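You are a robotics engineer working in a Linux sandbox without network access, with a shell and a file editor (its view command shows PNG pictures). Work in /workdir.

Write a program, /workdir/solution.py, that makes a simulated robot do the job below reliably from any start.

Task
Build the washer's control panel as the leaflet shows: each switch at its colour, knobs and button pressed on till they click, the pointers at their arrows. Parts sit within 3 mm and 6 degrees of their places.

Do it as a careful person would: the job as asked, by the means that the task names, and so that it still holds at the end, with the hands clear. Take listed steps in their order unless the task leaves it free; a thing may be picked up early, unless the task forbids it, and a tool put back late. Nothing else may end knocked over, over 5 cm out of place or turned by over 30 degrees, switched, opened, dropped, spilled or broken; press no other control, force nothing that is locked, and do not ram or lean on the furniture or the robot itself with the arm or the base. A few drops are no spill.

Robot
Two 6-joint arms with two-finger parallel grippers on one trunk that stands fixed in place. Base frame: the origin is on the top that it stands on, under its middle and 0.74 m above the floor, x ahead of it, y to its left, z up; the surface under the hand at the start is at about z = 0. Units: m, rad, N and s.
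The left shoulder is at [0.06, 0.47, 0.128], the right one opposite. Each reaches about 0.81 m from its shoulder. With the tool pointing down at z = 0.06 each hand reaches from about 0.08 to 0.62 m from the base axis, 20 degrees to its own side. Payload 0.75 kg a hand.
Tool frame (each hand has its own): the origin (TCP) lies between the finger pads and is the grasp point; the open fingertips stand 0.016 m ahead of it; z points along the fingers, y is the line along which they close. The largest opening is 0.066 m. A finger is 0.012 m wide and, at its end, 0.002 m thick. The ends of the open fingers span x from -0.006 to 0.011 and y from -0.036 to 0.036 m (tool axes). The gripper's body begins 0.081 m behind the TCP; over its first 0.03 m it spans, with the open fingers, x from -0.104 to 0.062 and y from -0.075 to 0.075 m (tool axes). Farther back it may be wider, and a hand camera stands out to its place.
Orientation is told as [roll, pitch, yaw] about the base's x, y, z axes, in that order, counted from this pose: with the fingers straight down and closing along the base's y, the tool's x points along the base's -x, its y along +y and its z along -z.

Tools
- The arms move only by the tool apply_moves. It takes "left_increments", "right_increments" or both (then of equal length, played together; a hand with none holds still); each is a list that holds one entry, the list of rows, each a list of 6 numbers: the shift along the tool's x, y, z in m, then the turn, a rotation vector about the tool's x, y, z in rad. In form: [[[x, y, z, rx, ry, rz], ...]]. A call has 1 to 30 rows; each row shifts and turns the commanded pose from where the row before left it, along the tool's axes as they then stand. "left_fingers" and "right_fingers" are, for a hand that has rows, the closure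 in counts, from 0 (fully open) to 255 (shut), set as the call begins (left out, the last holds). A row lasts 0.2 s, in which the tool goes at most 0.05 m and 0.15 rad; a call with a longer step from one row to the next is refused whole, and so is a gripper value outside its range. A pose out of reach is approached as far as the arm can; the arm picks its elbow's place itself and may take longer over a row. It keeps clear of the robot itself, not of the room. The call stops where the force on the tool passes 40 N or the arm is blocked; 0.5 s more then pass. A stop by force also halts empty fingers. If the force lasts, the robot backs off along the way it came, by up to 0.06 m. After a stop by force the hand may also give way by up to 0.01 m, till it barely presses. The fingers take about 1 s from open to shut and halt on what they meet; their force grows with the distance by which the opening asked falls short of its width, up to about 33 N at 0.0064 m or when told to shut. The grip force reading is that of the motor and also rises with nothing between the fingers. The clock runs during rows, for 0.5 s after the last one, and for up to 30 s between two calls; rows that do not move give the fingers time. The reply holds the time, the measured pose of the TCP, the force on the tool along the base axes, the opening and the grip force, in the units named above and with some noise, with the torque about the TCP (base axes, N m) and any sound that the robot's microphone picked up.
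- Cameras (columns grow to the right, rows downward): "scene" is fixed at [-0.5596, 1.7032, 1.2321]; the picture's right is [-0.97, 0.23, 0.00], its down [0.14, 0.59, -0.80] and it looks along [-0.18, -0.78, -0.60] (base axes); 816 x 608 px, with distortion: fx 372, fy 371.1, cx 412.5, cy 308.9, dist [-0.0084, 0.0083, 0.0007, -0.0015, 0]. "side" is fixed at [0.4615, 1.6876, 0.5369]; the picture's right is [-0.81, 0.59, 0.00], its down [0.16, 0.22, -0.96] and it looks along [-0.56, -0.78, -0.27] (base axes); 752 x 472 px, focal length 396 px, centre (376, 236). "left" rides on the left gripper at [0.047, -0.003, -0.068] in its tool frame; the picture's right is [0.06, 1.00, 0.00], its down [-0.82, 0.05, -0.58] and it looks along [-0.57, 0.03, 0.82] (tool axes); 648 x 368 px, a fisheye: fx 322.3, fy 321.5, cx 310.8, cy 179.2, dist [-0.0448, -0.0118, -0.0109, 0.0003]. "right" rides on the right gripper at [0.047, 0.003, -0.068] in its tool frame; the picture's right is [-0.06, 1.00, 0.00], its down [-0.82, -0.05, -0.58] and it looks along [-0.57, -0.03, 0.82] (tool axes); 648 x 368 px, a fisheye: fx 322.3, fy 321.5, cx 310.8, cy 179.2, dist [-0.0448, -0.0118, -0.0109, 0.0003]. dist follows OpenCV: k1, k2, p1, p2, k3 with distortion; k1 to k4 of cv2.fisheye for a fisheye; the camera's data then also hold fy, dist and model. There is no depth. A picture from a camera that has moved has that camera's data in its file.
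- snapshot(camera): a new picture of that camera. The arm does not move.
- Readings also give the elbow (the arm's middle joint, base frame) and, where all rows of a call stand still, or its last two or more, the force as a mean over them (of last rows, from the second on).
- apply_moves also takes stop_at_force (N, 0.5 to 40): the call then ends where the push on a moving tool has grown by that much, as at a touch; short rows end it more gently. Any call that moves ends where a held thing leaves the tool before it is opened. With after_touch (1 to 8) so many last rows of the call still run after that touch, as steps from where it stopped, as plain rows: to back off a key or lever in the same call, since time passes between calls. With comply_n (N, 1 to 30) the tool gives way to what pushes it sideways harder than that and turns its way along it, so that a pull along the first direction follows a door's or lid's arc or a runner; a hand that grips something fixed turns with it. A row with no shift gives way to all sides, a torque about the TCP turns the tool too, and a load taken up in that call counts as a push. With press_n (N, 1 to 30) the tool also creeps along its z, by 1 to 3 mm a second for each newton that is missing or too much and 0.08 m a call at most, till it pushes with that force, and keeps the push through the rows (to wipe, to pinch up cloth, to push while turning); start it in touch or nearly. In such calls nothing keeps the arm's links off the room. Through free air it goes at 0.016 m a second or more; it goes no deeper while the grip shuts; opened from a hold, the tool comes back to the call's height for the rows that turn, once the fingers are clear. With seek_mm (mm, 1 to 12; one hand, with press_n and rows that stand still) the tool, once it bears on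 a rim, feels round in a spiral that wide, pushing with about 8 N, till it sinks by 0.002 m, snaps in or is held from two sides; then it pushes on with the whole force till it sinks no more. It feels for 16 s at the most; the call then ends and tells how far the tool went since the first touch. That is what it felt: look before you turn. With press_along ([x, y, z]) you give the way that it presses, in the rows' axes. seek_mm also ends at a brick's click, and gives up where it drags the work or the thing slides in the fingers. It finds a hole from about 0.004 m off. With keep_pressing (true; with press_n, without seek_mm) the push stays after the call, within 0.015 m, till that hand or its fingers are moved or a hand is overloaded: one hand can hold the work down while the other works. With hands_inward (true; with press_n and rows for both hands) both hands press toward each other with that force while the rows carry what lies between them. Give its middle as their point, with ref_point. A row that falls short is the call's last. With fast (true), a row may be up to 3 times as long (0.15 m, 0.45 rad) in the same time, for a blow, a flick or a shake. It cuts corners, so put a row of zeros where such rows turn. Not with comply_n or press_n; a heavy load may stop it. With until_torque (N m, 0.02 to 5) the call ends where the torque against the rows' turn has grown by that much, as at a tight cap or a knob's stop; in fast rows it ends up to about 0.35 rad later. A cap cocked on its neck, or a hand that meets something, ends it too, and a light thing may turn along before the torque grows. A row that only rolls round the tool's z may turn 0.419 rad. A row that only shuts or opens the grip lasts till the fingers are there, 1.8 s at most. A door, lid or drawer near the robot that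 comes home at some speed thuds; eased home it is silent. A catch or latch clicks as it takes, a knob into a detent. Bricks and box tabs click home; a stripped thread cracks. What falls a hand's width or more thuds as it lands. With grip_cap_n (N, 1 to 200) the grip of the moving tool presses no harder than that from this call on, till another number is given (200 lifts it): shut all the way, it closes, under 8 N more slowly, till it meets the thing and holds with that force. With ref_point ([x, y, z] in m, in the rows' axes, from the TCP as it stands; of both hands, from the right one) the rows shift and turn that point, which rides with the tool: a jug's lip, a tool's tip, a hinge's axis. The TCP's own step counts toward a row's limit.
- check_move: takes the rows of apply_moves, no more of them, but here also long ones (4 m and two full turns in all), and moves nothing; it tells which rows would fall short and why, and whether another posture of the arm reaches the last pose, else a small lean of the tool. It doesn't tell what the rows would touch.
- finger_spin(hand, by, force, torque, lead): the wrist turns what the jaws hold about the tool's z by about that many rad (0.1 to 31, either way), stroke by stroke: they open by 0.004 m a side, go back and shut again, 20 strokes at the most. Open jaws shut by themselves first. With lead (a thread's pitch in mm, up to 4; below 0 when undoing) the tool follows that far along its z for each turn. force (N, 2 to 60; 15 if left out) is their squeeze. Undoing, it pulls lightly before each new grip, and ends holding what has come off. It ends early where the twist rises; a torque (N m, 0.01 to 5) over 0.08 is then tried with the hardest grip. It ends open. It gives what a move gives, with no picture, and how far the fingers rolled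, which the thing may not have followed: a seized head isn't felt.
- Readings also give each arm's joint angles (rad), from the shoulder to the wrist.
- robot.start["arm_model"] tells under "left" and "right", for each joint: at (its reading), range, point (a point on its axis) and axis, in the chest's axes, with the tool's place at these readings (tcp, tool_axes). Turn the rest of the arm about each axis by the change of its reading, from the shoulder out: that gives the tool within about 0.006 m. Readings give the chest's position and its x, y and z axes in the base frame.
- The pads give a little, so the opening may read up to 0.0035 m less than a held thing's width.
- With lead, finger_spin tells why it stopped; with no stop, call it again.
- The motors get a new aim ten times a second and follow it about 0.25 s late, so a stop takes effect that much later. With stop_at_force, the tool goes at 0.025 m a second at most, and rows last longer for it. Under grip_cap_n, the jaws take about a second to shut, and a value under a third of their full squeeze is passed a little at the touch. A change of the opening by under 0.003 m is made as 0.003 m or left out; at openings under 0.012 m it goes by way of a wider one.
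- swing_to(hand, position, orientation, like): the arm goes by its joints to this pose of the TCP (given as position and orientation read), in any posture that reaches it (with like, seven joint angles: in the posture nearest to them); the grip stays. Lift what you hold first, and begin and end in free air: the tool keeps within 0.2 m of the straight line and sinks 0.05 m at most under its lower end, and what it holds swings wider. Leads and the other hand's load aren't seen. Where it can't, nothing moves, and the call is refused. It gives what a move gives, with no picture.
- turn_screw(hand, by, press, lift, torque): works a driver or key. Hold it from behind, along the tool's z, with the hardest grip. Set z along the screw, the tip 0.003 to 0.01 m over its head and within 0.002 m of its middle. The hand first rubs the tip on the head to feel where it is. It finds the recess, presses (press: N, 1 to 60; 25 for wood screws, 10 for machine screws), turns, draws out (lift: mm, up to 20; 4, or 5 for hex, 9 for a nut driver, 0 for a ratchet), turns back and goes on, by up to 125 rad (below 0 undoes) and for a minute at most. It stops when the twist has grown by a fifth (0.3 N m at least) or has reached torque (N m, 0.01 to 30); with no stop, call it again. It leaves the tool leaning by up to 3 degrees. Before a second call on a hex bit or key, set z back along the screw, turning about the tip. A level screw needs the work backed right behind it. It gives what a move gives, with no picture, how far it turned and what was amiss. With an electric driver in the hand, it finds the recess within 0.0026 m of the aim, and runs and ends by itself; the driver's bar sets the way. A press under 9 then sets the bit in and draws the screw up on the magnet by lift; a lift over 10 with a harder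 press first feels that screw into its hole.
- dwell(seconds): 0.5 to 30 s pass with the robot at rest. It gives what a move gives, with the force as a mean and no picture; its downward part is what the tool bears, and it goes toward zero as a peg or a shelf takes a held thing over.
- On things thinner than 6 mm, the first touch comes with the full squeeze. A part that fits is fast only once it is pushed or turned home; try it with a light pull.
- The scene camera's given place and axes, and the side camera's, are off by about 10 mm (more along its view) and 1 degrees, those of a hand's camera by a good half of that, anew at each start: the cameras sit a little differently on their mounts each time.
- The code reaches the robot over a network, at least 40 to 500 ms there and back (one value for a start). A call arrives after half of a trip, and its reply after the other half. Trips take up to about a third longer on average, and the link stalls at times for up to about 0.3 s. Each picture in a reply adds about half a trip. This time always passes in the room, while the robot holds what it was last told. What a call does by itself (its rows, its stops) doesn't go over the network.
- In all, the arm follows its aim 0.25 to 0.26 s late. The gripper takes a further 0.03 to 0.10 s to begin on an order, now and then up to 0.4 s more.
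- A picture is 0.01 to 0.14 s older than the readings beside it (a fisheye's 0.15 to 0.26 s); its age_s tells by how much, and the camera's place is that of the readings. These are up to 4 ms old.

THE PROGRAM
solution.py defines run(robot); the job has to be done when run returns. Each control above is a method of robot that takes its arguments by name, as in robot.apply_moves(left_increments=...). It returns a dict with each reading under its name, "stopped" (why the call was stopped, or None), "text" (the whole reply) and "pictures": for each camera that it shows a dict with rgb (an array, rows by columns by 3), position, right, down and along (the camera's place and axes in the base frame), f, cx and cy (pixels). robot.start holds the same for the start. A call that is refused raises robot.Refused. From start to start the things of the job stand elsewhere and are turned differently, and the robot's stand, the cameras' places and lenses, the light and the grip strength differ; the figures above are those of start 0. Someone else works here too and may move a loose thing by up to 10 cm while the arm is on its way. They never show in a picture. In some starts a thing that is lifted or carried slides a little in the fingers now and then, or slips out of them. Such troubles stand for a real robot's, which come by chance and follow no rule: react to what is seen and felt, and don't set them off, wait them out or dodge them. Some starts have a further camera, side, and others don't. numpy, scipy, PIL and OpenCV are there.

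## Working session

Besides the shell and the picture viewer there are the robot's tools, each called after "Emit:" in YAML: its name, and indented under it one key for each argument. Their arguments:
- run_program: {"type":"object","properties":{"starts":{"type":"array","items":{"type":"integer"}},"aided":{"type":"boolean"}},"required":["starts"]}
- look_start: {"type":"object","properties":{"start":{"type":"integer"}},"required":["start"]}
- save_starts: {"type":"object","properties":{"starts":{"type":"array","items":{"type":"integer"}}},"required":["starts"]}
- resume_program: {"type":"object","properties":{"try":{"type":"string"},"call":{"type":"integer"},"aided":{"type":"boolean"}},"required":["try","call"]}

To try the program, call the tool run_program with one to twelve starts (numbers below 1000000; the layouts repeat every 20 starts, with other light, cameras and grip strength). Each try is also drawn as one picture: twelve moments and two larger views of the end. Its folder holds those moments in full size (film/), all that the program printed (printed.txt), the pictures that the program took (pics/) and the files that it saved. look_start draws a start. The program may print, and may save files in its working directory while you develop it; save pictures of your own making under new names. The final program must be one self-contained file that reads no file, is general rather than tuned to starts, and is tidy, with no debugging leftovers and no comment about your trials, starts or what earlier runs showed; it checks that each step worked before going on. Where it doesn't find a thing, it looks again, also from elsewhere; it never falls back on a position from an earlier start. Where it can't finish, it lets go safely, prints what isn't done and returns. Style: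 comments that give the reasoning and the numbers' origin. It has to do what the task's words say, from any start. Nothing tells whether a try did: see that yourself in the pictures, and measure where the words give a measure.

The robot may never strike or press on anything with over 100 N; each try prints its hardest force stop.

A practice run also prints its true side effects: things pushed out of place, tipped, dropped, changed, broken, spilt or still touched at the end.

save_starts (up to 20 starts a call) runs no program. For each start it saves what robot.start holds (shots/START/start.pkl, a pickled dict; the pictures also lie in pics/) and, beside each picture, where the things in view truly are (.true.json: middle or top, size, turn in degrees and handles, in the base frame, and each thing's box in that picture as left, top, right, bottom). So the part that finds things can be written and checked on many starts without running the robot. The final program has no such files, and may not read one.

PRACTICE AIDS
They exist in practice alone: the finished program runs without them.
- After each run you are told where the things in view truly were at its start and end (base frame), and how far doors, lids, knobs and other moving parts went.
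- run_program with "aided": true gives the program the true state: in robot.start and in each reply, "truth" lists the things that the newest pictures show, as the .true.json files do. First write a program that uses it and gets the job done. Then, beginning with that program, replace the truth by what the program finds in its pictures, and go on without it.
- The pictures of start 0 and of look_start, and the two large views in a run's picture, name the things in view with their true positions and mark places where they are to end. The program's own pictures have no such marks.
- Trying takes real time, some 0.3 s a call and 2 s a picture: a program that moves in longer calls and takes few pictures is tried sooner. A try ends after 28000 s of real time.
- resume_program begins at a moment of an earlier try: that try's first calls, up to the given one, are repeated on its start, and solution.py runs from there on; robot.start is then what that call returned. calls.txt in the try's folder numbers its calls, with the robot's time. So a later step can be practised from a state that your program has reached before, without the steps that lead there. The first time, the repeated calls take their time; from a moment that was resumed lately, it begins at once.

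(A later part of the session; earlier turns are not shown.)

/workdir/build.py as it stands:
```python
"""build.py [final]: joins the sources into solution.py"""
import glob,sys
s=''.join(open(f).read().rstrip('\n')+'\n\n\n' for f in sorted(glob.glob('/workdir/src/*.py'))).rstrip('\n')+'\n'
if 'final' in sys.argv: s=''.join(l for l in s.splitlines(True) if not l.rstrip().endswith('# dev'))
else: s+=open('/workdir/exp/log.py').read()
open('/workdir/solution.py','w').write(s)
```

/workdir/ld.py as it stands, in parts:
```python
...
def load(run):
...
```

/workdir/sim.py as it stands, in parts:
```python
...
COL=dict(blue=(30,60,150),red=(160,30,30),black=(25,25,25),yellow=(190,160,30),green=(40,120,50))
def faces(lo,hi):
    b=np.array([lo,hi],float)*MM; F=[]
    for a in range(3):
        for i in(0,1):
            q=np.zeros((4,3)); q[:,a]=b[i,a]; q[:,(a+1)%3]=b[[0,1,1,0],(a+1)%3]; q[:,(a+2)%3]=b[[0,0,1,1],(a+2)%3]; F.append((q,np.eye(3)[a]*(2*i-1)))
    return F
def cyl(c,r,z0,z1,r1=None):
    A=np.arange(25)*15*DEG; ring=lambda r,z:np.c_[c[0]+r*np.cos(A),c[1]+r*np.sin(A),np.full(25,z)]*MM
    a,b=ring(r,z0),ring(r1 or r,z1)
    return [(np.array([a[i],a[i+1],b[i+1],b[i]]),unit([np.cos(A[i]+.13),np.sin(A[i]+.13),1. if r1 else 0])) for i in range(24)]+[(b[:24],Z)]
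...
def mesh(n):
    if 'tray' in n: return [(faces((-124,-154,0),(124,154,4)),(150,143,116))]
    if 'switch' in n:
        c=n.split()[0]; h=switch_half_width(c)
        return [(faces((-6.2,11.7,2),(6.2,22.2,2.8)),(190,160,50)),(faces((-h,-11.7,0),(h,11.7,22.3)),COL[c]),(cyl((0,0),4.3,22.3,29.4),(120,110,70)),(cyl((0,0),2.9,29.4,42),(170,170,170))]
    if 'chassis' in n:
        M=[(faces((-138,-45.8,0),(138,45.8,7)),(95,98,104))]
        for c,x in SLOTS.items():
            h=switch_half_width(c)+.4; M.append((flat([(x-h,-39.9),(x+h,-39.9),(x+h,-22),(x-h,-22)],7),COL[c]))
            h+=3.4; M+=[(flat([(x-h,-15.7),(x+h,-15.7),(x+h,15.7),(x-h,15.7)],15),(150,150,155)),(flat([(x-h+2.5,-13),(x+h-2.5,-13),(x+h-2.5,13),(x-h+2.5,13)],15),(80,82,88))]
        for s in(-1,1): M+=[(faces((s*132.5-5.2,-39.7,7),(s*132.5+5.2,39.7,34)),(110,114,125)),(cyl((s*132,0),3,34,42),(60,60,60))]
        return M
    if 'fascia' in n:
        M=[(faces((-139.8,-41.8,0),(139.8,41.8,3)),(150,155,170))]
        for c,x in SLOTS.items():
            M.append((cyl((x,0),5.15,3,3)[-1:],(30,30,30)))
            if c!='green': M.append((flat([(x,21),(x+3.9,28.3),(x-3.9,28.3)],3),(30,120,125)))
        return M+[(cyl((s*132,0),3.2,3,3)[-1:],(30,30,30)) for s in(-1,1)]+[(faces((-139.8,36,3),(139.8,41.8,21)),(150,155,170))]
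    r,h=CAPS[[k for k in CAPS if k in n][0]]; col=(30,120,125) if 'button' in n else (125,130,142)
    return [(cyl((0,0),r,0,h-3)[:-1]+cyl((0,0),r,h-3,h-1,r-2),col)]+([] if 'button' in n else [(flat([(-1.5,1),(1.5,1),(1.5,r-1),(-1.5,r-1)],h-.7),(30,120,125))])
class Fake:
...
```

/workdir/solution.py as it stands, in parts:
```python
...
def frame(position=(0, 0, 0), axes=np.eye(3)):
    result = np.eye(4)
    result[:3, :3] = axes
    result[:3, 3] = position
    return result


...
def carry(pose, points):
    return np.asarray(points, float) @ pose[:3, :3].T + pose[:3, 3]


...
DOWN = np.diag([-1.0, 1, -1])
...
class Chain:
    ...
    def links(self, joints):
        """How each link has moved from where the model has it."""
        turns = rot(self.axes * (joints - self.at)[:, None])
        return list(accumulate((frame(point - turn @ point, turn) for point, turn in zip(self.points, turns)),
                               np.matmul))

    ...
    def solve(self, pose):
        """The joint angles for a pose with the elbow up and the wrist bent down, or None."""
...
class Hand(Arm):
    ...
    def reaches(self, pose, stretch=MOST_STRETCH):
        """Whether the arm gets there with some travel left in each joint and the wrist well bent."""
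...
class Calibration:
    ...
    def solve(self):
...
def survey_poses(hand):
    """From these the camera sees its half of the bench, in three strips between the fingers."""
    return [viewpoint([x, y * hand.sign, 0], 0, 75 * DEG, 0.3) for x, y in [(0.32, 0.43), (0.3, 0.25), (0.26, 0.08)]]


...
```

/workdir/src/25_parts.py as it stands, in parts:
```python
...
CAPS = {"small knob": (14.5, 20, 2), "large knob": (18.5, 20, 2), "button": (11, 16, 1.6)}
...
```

```bash
cd /workdir && python3 - <<'E'
s=open('sim.py').read()
s=s.replace("r,h=CAPS[[k for k in CAPS if k in n][0]]","r,h,bv=CAPS[[k for k in CAPS if k in n][0]]")
s=s.replace("cyl((0,0),r,0,h-3)[:-1]+cyl((0,0),r,h-3,h-1,r-2)","cyl((0,0),r,0,h-bv)[:-1]+cyl((0,0),r,h-bv,h,r-bv)").replace("h-.7),(30,120,125)","h+.3),(30,120,125)")
s=s.replace("(faces((-h,-11.7,0),(h,11.7,22.3)),COL[c]),(cyl((0,0),4.3,22.3,29.4),(120,110,70)),(cyl((0,0),2.9,29.4,42)","(faces((-h,-11.9,0),(h,11.9,23.2)),COL[c]),(cyl((0,0),4.45,23.2,29.4),(120,110,70)),(cyl((0,0),2.9,29.4,43)")
s=s.replace("(faces((-6.2,11.7,2),(6.2,22.2,2.8))","(faces((-6.2,11.9,2.5),(6.2,22.3,3.3))")
s=s.replace("faces((-139.8,-41.8,0)","faces((-139.8,-42.2,0)").replace("5.15,3,3","5.6,3,3").replace("[(x,21),(x+3.9,28.3),(x-3.9,28.3)]","[(x,20.55),(x+3.05,27.85),(x-3.05,27.85)]").replace("3.2,3,3","3.75,3,3").replace("(-139.8,36,3),(139.8,41.8,21)","(-139.8,36.2,3),(139.8,41.8,20.4)")
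open('sim.py','w').write(s)
E
python3 build.py; (python3 sim.py 1 > /tmp/s1.txt 2>&1 &) ; python3 sim.py 13 > /tmp/s13.txt 2>&1; sleep 10; cat /tmp/s1.txt /tmp/s13.txt; grep -v '  z\|sliding' /tmp/sim13/notes.txt | cut -c1-200 | head -120
```

```text
The panel is built.
1 time 915.9999999999962 pictures 65 cpu 83.858838893
The panel is built.
13 time 959.199999999996 pictures 64 cpu 83.047321082
[3 6] fingers left 0.89 [-0.3 -0.1  1.4  0.3  0.   0. ] [ 99.9 100.  100.4]
[9 13] sight left 0.76 94.24
[9 13] calibrated 1 1 cost 0.04 [ 0.   0.   0.  -0.7  0.1  0.2] [-0.  0. -0. -0. -0.  0.]
[9 13] sighted chassis [360 116   0] -24 err [-4.2  8.9 -0.   0.   0.   0.1] tilt0
[9 13] sight left 0.86 49.73
[9 13] sight left 0.71 271.92
[9 13] calibrated 2 1 cost 13.83 [-0.  -0.2  1.1  0.1 -0.6  0.1] [-0. -0.  0. -0. -0. -0.]
[9 13] sighted chassis [357 109   0] -24 err [-3.7  1.4  0.   0.   0.   0.1] tilt0
[14 22] sight left 0.77 358.00
[14 22] calibrated 3 1 cost 16.29 [-0.  -0.3  1.2  0.4 -0.8  0. ] [ 0.  0. -0. -0. -0. -0.]
[14 22] sighted chassis [357 108   0] -24 err [-3.2  0.7  0.   0.   0.  -0. ] tilt0
[17 26] sight left 0.83 306.02
[17 26] calibrated 4 1 cost 22.37 [ 0.  -0.2  0.8  0.1 -0.5  0.1] [ 0.  0.  0. -0.  0. -0.]
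[17 26] sighted chassis [358 108   0] -24 err [-2.2  1.2  0.   0.   0.   0.1] tilt0
[21 34] sight left 0.76 436.45
[21 34] calibrated 5 1 cost 25.78 [ 0.  -0.4  1.1  0.  -0.7  0.1] [-0. -0. -0.  0. -0. -0.]
[21 34] sighted chassis [358 108   0] -24 err [-2.3  1.3  0.1  0.   0.   0.1] tilt0
[25 44] sight left 0.77 442.44
[25 44] calibrated 6 1 cost 30.35 [ 0.  -0.3  0.8 -0.  -0.5  0.1] [-0.  0.  0. -0.  0. -0.]
[25 44] sighted chassis [359 108   0] -24 err [-1.8  1.   0.1  0.   0.   0.2] tilt0
[30 57] sight left 0.84 359.21
[30 57] calibrated 7 1 cost 33.59 [-0.  -0.3  0.8  0.  -0.5  0.1] [ 0.  0. -0.  0.  0.  0.]
[30 57] sighted chassis [359 107   0] -24 err [-1.9  0.7  0.1  0.   0.   0.1] tilt0
[33 64] sight left 0.78 465.51
[33 64] calibrated 8 1 cost 40.29 [-0.  -0.2  0.6  0.  -0.4  0.1] [-0. -0. -0. -0.  0.  0.]
[33 64] sighted chassis [359 107   0] -24 err [-1.3  0.5  0.1  0.   0.   0.1] tilt0
[37 70] fingers right 0.89 [-0.3  0.   1.6 -0.3  0.  -0.1] [ 99.9 100.  100.4]
[43 77] sight right 0.14 40.37
[43 77] sight right 0.73 50.69
[43 77] sight right 0.80 118.82
[43 77] calibrated 9 1 cost 40.94 [ 0.5 -0.2  0.6  0.  -0.4  0.1] [ 0.5  0.2 -0.1  0.3  0.   0.9]
[43 77] sighted chassis [356 104   0] -24 err [-3.2 -3.3  0.1  0.   0.  -0.4] tilt0
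[49 88] sight right 0.84 260.33
[49 88] calibrated 10 1 cost 43.19 [ 0.4 -0.2  0.6  0.  -0.4  0.1] [ 0.2  0.3 -0.3 -0.   0.5  0.3]
[49 88] sighted chassis [356 105   0] -24 err [-2.9 -2.8  0.1  0.   0.  -0.3] tilt0
[52 93] sight right 0.78 337.81
[52 93] calibrated 11 1 cost 47.56 [ 0.4 -0.2  0.6  0.  -0.4  0.1] [ 0.2  0.2 -0.1  0.1  0.3  0.2]
[52 93] sighted chassis [356 105   0] -24 err [-2.8 -2.8  0.1  0.   0.  -0.3] tilt0
[54 97] sight right 0.80 324.13
[54 97] calibrated 12 1 cost 51.65 [ 0.4 -0.2  0.6  0.  -0.4  0.1] [ 0.2  0.3 -0.3  0.   0.3  0.2]
[54 97] sighted chassis [357 105   0] -24 err [-2.4 -2.4  0.1  0.   0.  -0.2] tilt0
[56 99] sight right 0.79 232.15
[56 99] calibrated 13 1 cost 65.83 [ 0.3 -0.2  0.6  0.  -0.4  0.1] [ 0.2  0.5 -0.5  0.   0.4  0.1]
[56 99] sighted chassis [357 105   0] -24 err [-2.1 -1.6  0.   0.   0.  -0.1] tilt0
[56 99] tray [(array([362.5, 387.5]), np.float64(3.0))]
[56 99] tray [(array([ 380., -215.]), np.float64(0.0))]
[56 99] surveyed fascia w0.90 n286 [ 381 -280   17] 0 err [-1.1  0.7  2.  -2.1  0.4  0.1] tilt0
[56 99] surveyed blue switch w0.63 n39 [428 453   3] -76 err [ 0.9 -2.8 -1.  -0.2  0.4  2.7] tilt0
[56 99] surveyed red switch w0.64 n48 [387 364   3] -11 err [-2.3 -1.2 -0.9  0.6  0.1  1.3] tilt0
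[56 99] surveyed black switch w0.63 n36 [448 305   3] -112 err [ 1.5 -2.4 -0.9 -0.   0.3  2.6] tilt0
[56 99] surveyed yellow switch w0.70 n32 [273 350   2] -149 err [ 1.1 -0.2 -1.8 -0.1 -0.1 -0. ] tilt0
[56 99] surveyed green switch w0.66 n52 [277 283   3] 91 err [-0.4  2.5 -0.9  0.6  0.5 -1.7] tilt0
[56 99] surveyed button w0.51 n23 [ 492 -170    3] 1 err [-0.  -1.9 -0.9 -0.   0.1 90.6] tilt0
[56 99] surveyed large knob w0.61 n59 [ 384 -196    4] -116 err [-0.5 -1.3  0.1 -0.   0.4  3.4] tilt0
[56 99] surveyed small knob w0.57 n42 [445 -55   3] -105 err [ 1.9 -5.   3.1  0.   0.   5.2] tilt0
[56 99] surveyed small knob w0.56 n59 [ 302 -205    4] -54 err [-0.8 -0.2  0.  -0.4  0.2 -1.9] tilt0
[56 99] surveyed small knob w0.52 n53 [ 326 -109    3] 115 err [ 0.7  1.3 -0.7  0.3 -0.2  4.4] tilt0
[57 103] grasp blue switch cost 1.61 tilt/gap/rolls/stretch 0.00 3.50 [-1.3  0.6] [384.6 400.8]
[63 115] hover blue switch w0.82 n106 [429 453   5] -79 err [ 0.9 -2.5  1.5 -0.2 -0.1 -0.2] tilt0
[69 126]   at grasp [ 0.  0. -0. -0.  0.  0.]
[70 128]   closed 22.90 [ 0.  0. -0. -0.  0.  0.]
[76 142] held blue switch w0.76 n88 [266 146  28] -24 err [-2.8 -0.7  0.2  0.  -0.1 -0.1] tilt0 [ 0.2 -0.1 -1.2  0.  -0.1  0.1]
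[76 142] panel chassis w0.69 n286 [357 106   0] -24 err [-2.6 -1.  -0.1  0.  -0.  -0.2] tilt0
[93 169] panel chassis w0.75 n433 [357 106   0] -24 err [-2.8 -1.2  0.2  0.1  0.1 -0.2] tilt0
[93 169] CONFIRM blue switch w0.81 n84 [265 147   9] -24 err [-3.3 -1.1  2.5 -0.3  0.3 -0.1] tilt0 [-0.3 -0.2  2.2 -0.4  0.3  0. ]
[93 169] grasp red switch cost 1.42 tilt/gap/rolls/stretch 0.00 3.50 [0.1 0.5] [362.6 443.4]
[98 176] hover red switch w0.83 n107 [387 364   5] -12 err [-2.6 -1.7  1.1 -0.1  0.1  0.1] tilt0
[104 187]   at grasp [ 0.  0. -0. -0. -0.  0.]
[105 189]   closed 22.90 [ 0.  0. -0. -0. -0.  0.]
[109 196] held red switch w0.77 n90 [313 126  29] -24 err [-2.8 -1.2  0.4 -0.  -0.1 -0.1] tilt0 [ 0.   0.1 -0.6 -0.1 -0.2 -0.2]
[109 196] panel chassis w0.68 n263 [357 106   0] -24 err [-2.6 -1.3 -0.1  0.1  0.1 -0.1] tilt0
[127 225] panel chassis w0.73 n369 [357 106   0] -24 err [-2.6 -1.5  0.4  0.1  0.1 -0.2] tilt0
[127 225] CONFIRM red switch w0.81 n84 [313 125  10] -24 err [-3.  -1.5  2.8 -0.2 -0.4 -0.1] tilt0 [-0.1 -0.2  2.3 -0.3 -0.5  0.1]
[127 225] grasp black switch cost 1.64 tilt/gap/rolls/stretch 0.00 3.50 [-1.5  0.5] [434.6 492.2]
[134 239] hover black switch w0.76 n98 [449 304   6] -115 err [ 1.7 -1.8  1.5 -0.2 -0.3 -0.1] tilt0
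[140 250]   at grasp [ 0. -0.  0. -0.  0.  0.]
[141 252]   closed 22.90 [ 0. -0.  0. -0.  0.  0.]
[147 265] held black switch w0.76 n89 [364 102  28] -24 err [-2.5 -1.6  0.1  0.1  0.6  0.1] tilt0 [ 0.2 -0.1 -1.4  0.   0.5  0.2]
[147 265] panel chassis w0.67 n186 [357 106   0] -24 err [-2.4 -1.6  0.  -0.   0.  -0.2] tilt0
[165 294] panel chassis w0.76 n314 [357 105   0] -24 err [-2.5 -1.8  0.5  0.1  0.1 -0.1] tilt0
[165 294] CONFIRM black switch w0.79 n83 [364 102  10] -24 err [-3.4 -2.   3.  -0.4  0.8 -0.1] tilt0 [-0.8 -0.3  2.5 -0.4  0.7 -0.1]
[165 294] grasp yellow switch cost 2.60 tilt/gap/rolls/stretch 9.00 2.81 [ 0.8 -2.7] [282.3 505.9]
[170 302] hover yellow switch w0.82 n101 [272 350   5] -149 err [ 2.3 -0.9  1.2 -0.1  0.2  0.1] tilt0
[176 313]   at grasp [ 0.  0. -0.  0. -0.  0.]
[177 314]   closed 22.90 [ 0.  0. -0.  0. -0.  0.]
[183 333] held yellow switch w0.79 n86 [414  79  28] -24 err [-2.4 -1.7 -0.   0.1 -0.1 -0.3] tilt0 [-0.1 -0.3 -1.2  0.1 -0.2 -0.3]
[183 333] panel chassis w0.69 n235 [357 105   0] -24 err [-2.3 -1.7 -0.2  0.1 -0.1 -0.1] tilt0
[201 362] panel chassis w0.72 n377 [358 105   1] -24 err [-1.9 -1.7  0.5  0.1 -0.1 -0.1] tilt0
[201 362] CONFIRM yellow switch w0.77 n67 [415  79  10] -24 err [-1.7 -1.8  2.9 -0.3  0.4 -0.2] tilt0 [ 0.3 -0.2  2.3 -0.4  0.5  0.1]
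[201 362] grasp green switch cost 3.54 tilt/gap/rolls/stretch 17.00 2.42 [-0.6 -2.6] [345.7 519.2]
[206 371] hover green switch w0.78 n84 [277 284   6] 93 err [ 0.4  2.4  1.6 -0.1 -0.3 -0.1] tilt0
[212 382]   at grasp [ 0. -0. -0. -0. -0. -0.]
[213 384]   closed 22.90 [ 0. -0. -0. -0. -0. -0.]
[219 398] held green switch w0.72 n56 [456  61  29] -24 err [-2.4 -2.1  0.6  0.1  0.1 -0.1] tilt0 [ 0.   0.1 -0.9 -0.   0.2 -0. ]
[219 398] panel chassis w0.71 n208 [357 105   0] -24 err [-2.5 -2.  -0.4  0.  -0.  -0. ] tilt0
[237 426] panel chassis w0.75 n365 [357 105   0] -24 err [-2.  -1.9  0.4  0.1 -0.  -0.1] tilt0
[237 426] CONFIRM green switch w0.80 n67 [456  61  10] -24 err [-1.6 -2.2  2.7 -0.1 -1.6 -0.1] tilt0 [ 0.4 -0.1  2.3 -0.2 -1.6  0.2]
[237 426] plan 0.00 [('right', array([-132.5,  -27. ,   26. ]), array([ -90. , -155.9]))]
[241 439] grasp chassis cost 4.53 tilt/gap/rolls/stretch -25.00 21.24 [-0.6  0.2] [384.8 549.4]
[244 445] panel chassis w0.57 n220 [357 105   0] -24 err [-2.6 -2.1 -0.2 -0.1 -0.  -0.2] tilt0
[250 456]   at grasp [-0.  0.  0. -0.  0.  0.]
[251 458]   closed 9.90 [-0.  0.  0. -0.  0.  0.]
[266 486] sight right 0.66 291.57
[266 486] calibrated 14 2 cost 67.72 [ 0.3 -0.2  0.6  0.  -0.4  0.1] [ 0.2  0.5 -0.5  0.   0.4  0.1]
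[266 486] sighted chassis [262  26   0] 8 err [-1.8  0.6  0.1  0.   0.  -0.1] tilt0
[269 489] sight right 0.65 289.59
[269 489] calibrated 15 2 cost 69.17 [ 0.2 -0.1  0.6  0.  -0.4  0.1] [ 0.2  0.5 -0.5 -0.   0.4  0.1]
[269 489] sighted chassis [262  26   0] 8 err [-1.8  0.7  0.1  0.   0.  -0.1] tilt0
[274 499] sight right 0.73 359.49
[274 499] calibrated 16 2 cost 73.41 [ 0.2 -0.1  0.6  0.  -0.4  0.1] [ 0.2  0.6 -0.6 -0.   0.4  0.1]
[274 499] sighted chassis [263  26   0] 9 err [-1.4  0.9  0.2  0.   0.  -0. ] tilt0
[280 512] sight right 0.66 293.03
[280 512] calibrated 17 2 cost 73.71 [ 0.2 -0.1  0.6  0.  -0.4  0.1] [ 0.2  0.6 -0.5 -0.   0.3  0.1]
[280 512] sighted chassis [263  26   0] 9 err [-1.3  0.9  0.2  0.   0.  -0. ] tilt0
[280 512] panel chassis w0.63 n289 [263  26   0] 9 err [-1.3  1.1  0.   0.1  0.   0. ] tilt0
[280 512] CONFIRM blue switch w0.59 n14 [164  11   7] 9 err [-1.2  1.  -0.3  0.2  0.2  0.2] tilt0 [ 0.3 -0.1 -0.3  0.2  0.2  0.1]
[280 512] panel chassis w0.63 n290 [263  26   0] 9 err [-1.3  1.1  0.   0.1  0.   0. ] tilt0
[280 512] CONFIRM red switch w0.68 n43 [216  19   9] 9 err [-1.2  0.7  2.   1.9  1.2  0.2] tilt0 [ 0.4 -0.5  2.   1.8  1.2  0.2]
[280 512] panel chassis w0.63 n290 [263  26   0] 9 err [-1.3  1.1  0.   0.1  0.   0. ] tilt0
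[280 512] CONFIRM black switch w0.66 n50 [270  27  10] 8 err [-1.8  0.2  2.6  1.9 -0.9 -0.4] tilt0 [-0.3 -0.9  2.6  1.9 -0.9 -0.6]
```

```bash
cd /workdir && cat > a9.py <<'E'
import pickle
exec(open('/workdir/solution.py').read())
class R: pass
for st in (0,5,13):
    r=R(); r.start=pickle.load(open(f'/workdir/shots/{st}/start.pkl','rb'))
    for side in('left','right'):
        h=Hand(r,side)
        for p in survey_poses(h)+[frame([0.33, 0.36 * h.sign, 0.2], DOWN)]:
            j=h.chain.solve(p); e=carry(h.chain.links(j)[1], h.chain.points[2])
            print(st,side,h.reaches(p),(e*1e3).round(),j.round(2))
E
python3 a9.py; grep -v '  z\|sliding' /tmp/sim13/notes.txt | cut -c1-200 | sed -n 121,260p | grep -v "CONFIRM\|panel"; cat runs/007_start113/notes.txt | grep -n "STOPPED" | head
```

```text
0 left True [ 38. 473. 433.] [ 0.1 -0.3  2.   0.1  1.8  0.1]
0 left True [ 88. 446. 432.] [ 0.7 -0.1  1.8  0.2  1.7  0.7]
0 left True [129. 343. 398.] [1.1 0.3 1.3 0.3 1.7 1.1]
0 left True [ 54. 472. 434.] [ 0.4 -0.2  1.9  0.   1.5  0.4]
0 right True [  38. -473.  433.] [ 0.1 -0.3  2.   0.1  1.8  0.1]
0 right True [  88. -446.  432.] [ 0.7 -0.1  1.8  0.2  1.7  0.7]
0 right True [ 129. -343.  398.] [1.1 0.3 1.3 0.3 1.7 1.1]
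0 right True [  54. -473.  434.] [ 0.4 -0.2  1.9  0.   1.5  0.4]
5 left True [ 38. 473. 433.] [ 0.1 -0.3  2.   0.1  1.8  0.1]
5 left True [ 88. 446. 432.] [ 0.7 -0.1  1.8  0.2  1.7  0.7]
5 left True [129. 343. 398.] [1.1 0.3 1.3 0.3 1.7 1.1]
5 left True [ 54. 473. 434.] [ 0.4 -0.2  1.9  0.   1.5  0.4]
5 right True [  38. -473.  433.] [ 0.1 -0.3  2.   0.1  1.8  0.1]
5 right True [  88. -446.  432.] [ 0.7 -0.1  1.8  0.2  1.7  0.7]
5 right True [ 129. -343.  398.] [1.1 0.3 1.3 0.3 1.7 1.1]
5 right True [  54. -472.  434.] [ 0.4 -0.2  1.9  0.   1.5  0.4]
13 left True [ 38. 473. 433.] [ 0.1 -0.3  2.   0.1  1.8  0.1]
13 left True [ 88. 446. 432.] [ 0.7 -0.1  1.8  0.2  1.7  0.7]
13 left True [129. 343. 398.] [1.1 0.3 1.3 0.3 1.7 1.1]
13 left True [ 54. 472. 434.] [ 0.4 -0.2  1.9  0.   1.5  0.4]
13 right True [  38. -473.  433.] [ 0.1 -0.3  2.   0.1  1.8  0.1]
13 right True [  88. -446.  432.] [ 0.7 -0.1  1.8  0.2  1.7  0.7]
13 right True [ 129. -343.  398.] [1.1 0.3 1.3 0.3 1.7 1.1]
13 right True [  54. -472.  434.] [ 0.4 -0.2  1.9  0.   1.5  0.4]
[280 512] INSPECTED, unseen: []
[280 512] grasp fascia cost 3.14 tilt/gap/rolls/stretch 25.00 13.71 [-1.9 -1.8] [342.  542.7]
[285 521] grasp fascia cost 3.24 tilt/gap/rolls/stretch 25.00 13.71 [-1.9 -1.8] [342.  543.8]
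[290 529] hover fascia w0.88 n192 [ 381 -279   15] 0 err [-0.6  1.6  0.9 -1.   0.1 -0.1] tilt0
[296 540]   at grasp [ 0.  0. -0.  0.  0.  0.]
[297 542]   closed 5.30 [ 0.  0. -0.  0.  0.  0.]
[301 549] held fascia w0.84 n73 [262  26  64] 8 err [-2.2  1.2 -0.9 -0.1 -0.1 -0.1] tilt0 [ 0.4 -0.  -0.6  0.1 -0.1 -0. ]
[322 582] grasp small knob cost 1.15 tilt/gap/rolls/stretch 17.00 9.24 [2.8 1.3] [511.2 518.8]
[330 602] hover small knob w0.66 n102 [449 -54   1] -111 err [-0.6 -1.4  0.9  0.1  0.1 -1.1] tilt0
[336 613]   at grasp [-0. -0. -0. -0.  0.  0.]
[337 615]   closed 28.50 [-0. -0. -0. -0.  0.  0.]
[343 629] held small knob w0.64 n92 [163  12  63] 10 err [-0.4  1.3  0.2 -0.3 -0.2  0.6] tilt0 [ 0.1  0.  -1.4 -0.1 -0.2  1.6]
[358 652] held small knob w0.63 n92 [165  12  38] 9 err [-0.4  1.3  0.2 -0.   0.   0.6] tilt0 [ 0.1  0.  -1.4 -0.1 -0.2  1.6]
[358 652]   pointer 0.01 [-0.1 -0.1  0.3 -0.  -0.  -0. ]
[359 653] HEARD snap
[359 653]   press -0.00 [ 0.5 -0.6 -1.1] 28.50 snap
[365 662] grasp small knob cost 0.33 tilt/gap/rolls/stretch -9.00 8.02 [ 0.6 -0.2] [347.8 501.7]
[370 670] hover small knob w0.73 n131 [ 302 -204    7] -53 err [-1.7  0.3  2.8 -0.2 -0.2 -0.5] tilt0
[376 680]   at grasp [-0. -0. -0. -0. -0.  0.]
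[377 682]   closed 28.50 [-0. -0. -0. -0. -0.  0.]
[381 690] held small knob w0.73 n111 [216  20  62] 9 err [-1.4  1.2  0.4 -0.  -0.1  0.1] tilt0 [ 0.1  0.6 -1.4 -0.1 -0.   0.6]
[395 711] held small knob w0.75 n113 [215  20  38] 8 err [-1.4  1.1  0.3  0.  -0.   0.1] tilt0 [ 0.1  0.6 -1.5 -0.1 -0.   0.6]
[395 711]   pointer -0.00 [ 0.1 -0.1  0.7  0.   0.   0. ]
[396 713]   press -0.00 [ 0.5 -0.6 -1.1] 28.50 
[397 714] HEARD snap
[397 714]   press -0.00 [ 0.5 -0.6 -1.1] 28.50 snap
[403 723] grasp large knob cost 0.76 tilt/gap/rolls/stretch 17.00 6.94 [-0.7 -2.5] [472.4 500.4]
[408 731] hover large knob w0.68 n108 [ 385 -195    5] -118 err [-1.6 -1.4  1.3 -0.1  0.2  0.5] tilt0
[414 741]   at grasp [ 0. -0. -0.  0. -0.  0.]
[415 743]   closed 36.50 [ 0. -0. -0.  0. -0.  0.]
[420 756] held large knob w0.63 n96 [270  28  63] 8 err [-1.3  1.2 -0.1  0.7 -1.  -0.3] tilt0 [-0.   0.1 -0.9  0.6 -1.  -0.8]
[435 778] held large knob w0.62 n95 [270  28  38] 9 err [-1.3  1.1 -0.2  0.  -0.1 -0.3] tilt0 [-0.   0.1 -0.9  0.6 -1.  -0.8]
[435 778]   pointer -0.05 [-0.1 -0.   0.3 -0.  -0.1  0.1]
[436 780] HEARD snap
[436 780]   press -0.00 [ 0.5 -0.6 -1.1] 36.50 snap
[442 789] grasp small knob cost 4.41 tilt/gap/rolls/stretch -17.00 2.33 [-2.3 -0.1] [490.9 528. ]
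[447 797] hover small knob w0.68 n127 [ 327 -108    5] 111 err [ 0.6 -0.7  1.4  0.4  0.1 -0. ] tilt0
[453 807]   at grasp [-0. -0. -0.  0. -0. -0.]
[454 809]   closed 28.50 [-0. -0. -0.  0. -0. -0.]
[458 818] held small knob w0.75 n112 [325  36  63] 9 err [-1.5  1.2 -0.3  0.1 -0.1  0.4] tilt0 [ 0.4  0.3 -1.   0.  -0.1  0.5]
[473 840] held small knob w0.75 n112 [325  36  38] 9 err [-1.6  1.1 -0.3  0.   0.   0.4] tilt0 [ 0.3  0.3 -1.   0.  -0.1  0.5]
[473 840]   pointer -0.25 [-0.  -0.4  0.3  0.  -0.   0.3]
[474 842]   press -0.00 [ 0.5 -0.6 -1.1] 28.50 
[475 843] HEARD snap
[475 843]   press -0.00 [ 0.5 -0.6 -1.1] 28.50 snap
[481 852] grasp button cost 2.77 tilt/gap/rolls/stretch 25.00 9.02 [-2.5 -2.3] [447.1 538.2]
[488 868] hover button w0.65 n87 [ 493 -169    6] 0 err [-1.3 -0.8  1.9 -0.2  0.1 90. ] tilt0
[494 878]   at grasp [-0. -0.  0. -0.  0. -0.]
[495 880]   closed 21.50 [-0. -0.  0. -0.  0. -0.]
[499 887] held button w0.56 n67 [369  43  62] 8 err [-1.1 -1.8 -0.1 -0.1  0.1 89.9] tilt0 [-0.   0.  -1.7 -0.   0.1  0. ]
[513 909]   press -0.00 [ 0.5 -0.6 -1.1] 21.50 
[514 911] HEARD snap
[514 911]   press -0.00 [ 0.5 -0.6 -1.1] 21.50 snap
[524 928] sight right 0.79 211.33
[524 928] calibrated 18 2 cost 80.17 [ 0.2 -0.1  0.6  0.  -0.4  0.1] [ 0.2  0.5 -0.5 -0.   0.3  0.1]
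[524 928] sighted chassis [263  26   0] 8 err [-1.4  0.9  0.2  0.   0.  -0.1] tilt0
[529 938] sight right 0.86 240.37
[529 938] calibrated 19 2 cost 91.24 [ 0.2 -0.1  0.6  0.  -0.4  0.1] [ 0.2  0.6 -0.6 -0.   0.4  0.1]
[529 938] sighted chassis [263  26   0] 8 err [-1.4  1.   0.2  0.   0.  -0.1] tilt0
[535 951] sight right 0.76 173.23
[535 951] calibrated 20 2 cost 97.51 [ 0.2 -0.1  0.6  0.  -0.4  0.1] [ 0.2  0.6 -0.6 -0.1  0.4  0.1]
[535 951] sighted chassis [263  26   0] 8 err [-1.2  1.1  0.2  0.   0.  -0. ] tilt0
[535 951] INSPECTED, unseen: []
[537 959] real 82.97 cpu 83.04
433:[625 1101] STOPPED right stopped in row 13 (right hand): the arm was blocked (upper arm on something outside); the commanded pose is now the measured one
441:[642 1131] STOPPED right stopped in row 11 (right hand): the arm was blocked (upper arm on something outside); the commanded pose is now the measured one
449:[659 1162] STOPPED right stopped in row 11 (right hand): the arm was blocked (upper arm on something outside); the commanded pose is now the measured one
461:[687 1209] STOPPED right stopped in row 13 (right hand): the arm was blocked (upper arm on something outside); the commanded pose is now the measured one
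469:[704 1239] STOPPED right stopped in row 11 (right hand): the arm was blocked (upper arm on something outside); the commanded pose is now the measured one
477:[721 1271] STOPPED right stopped in row 10 (right hand): the arm was blocked (upper arm on something outside); the commanded pose is now the measured one
489:[749 1317] STOPPED right stopped in row 14 (right hand): the arm was blocked (upper arm on something outside); the commanded pose is now the measured one
497:[766 1347] STOPPED right stopped in row 11 (right hand): the arm was blocked (upper arm on something outside); the commanded pose is now the measured one
505:[783 1379] STOPPED right stopped in row 11 (right hand): the arm was blocked (upper arm on something outside); the commanded pose is now the measured one
```

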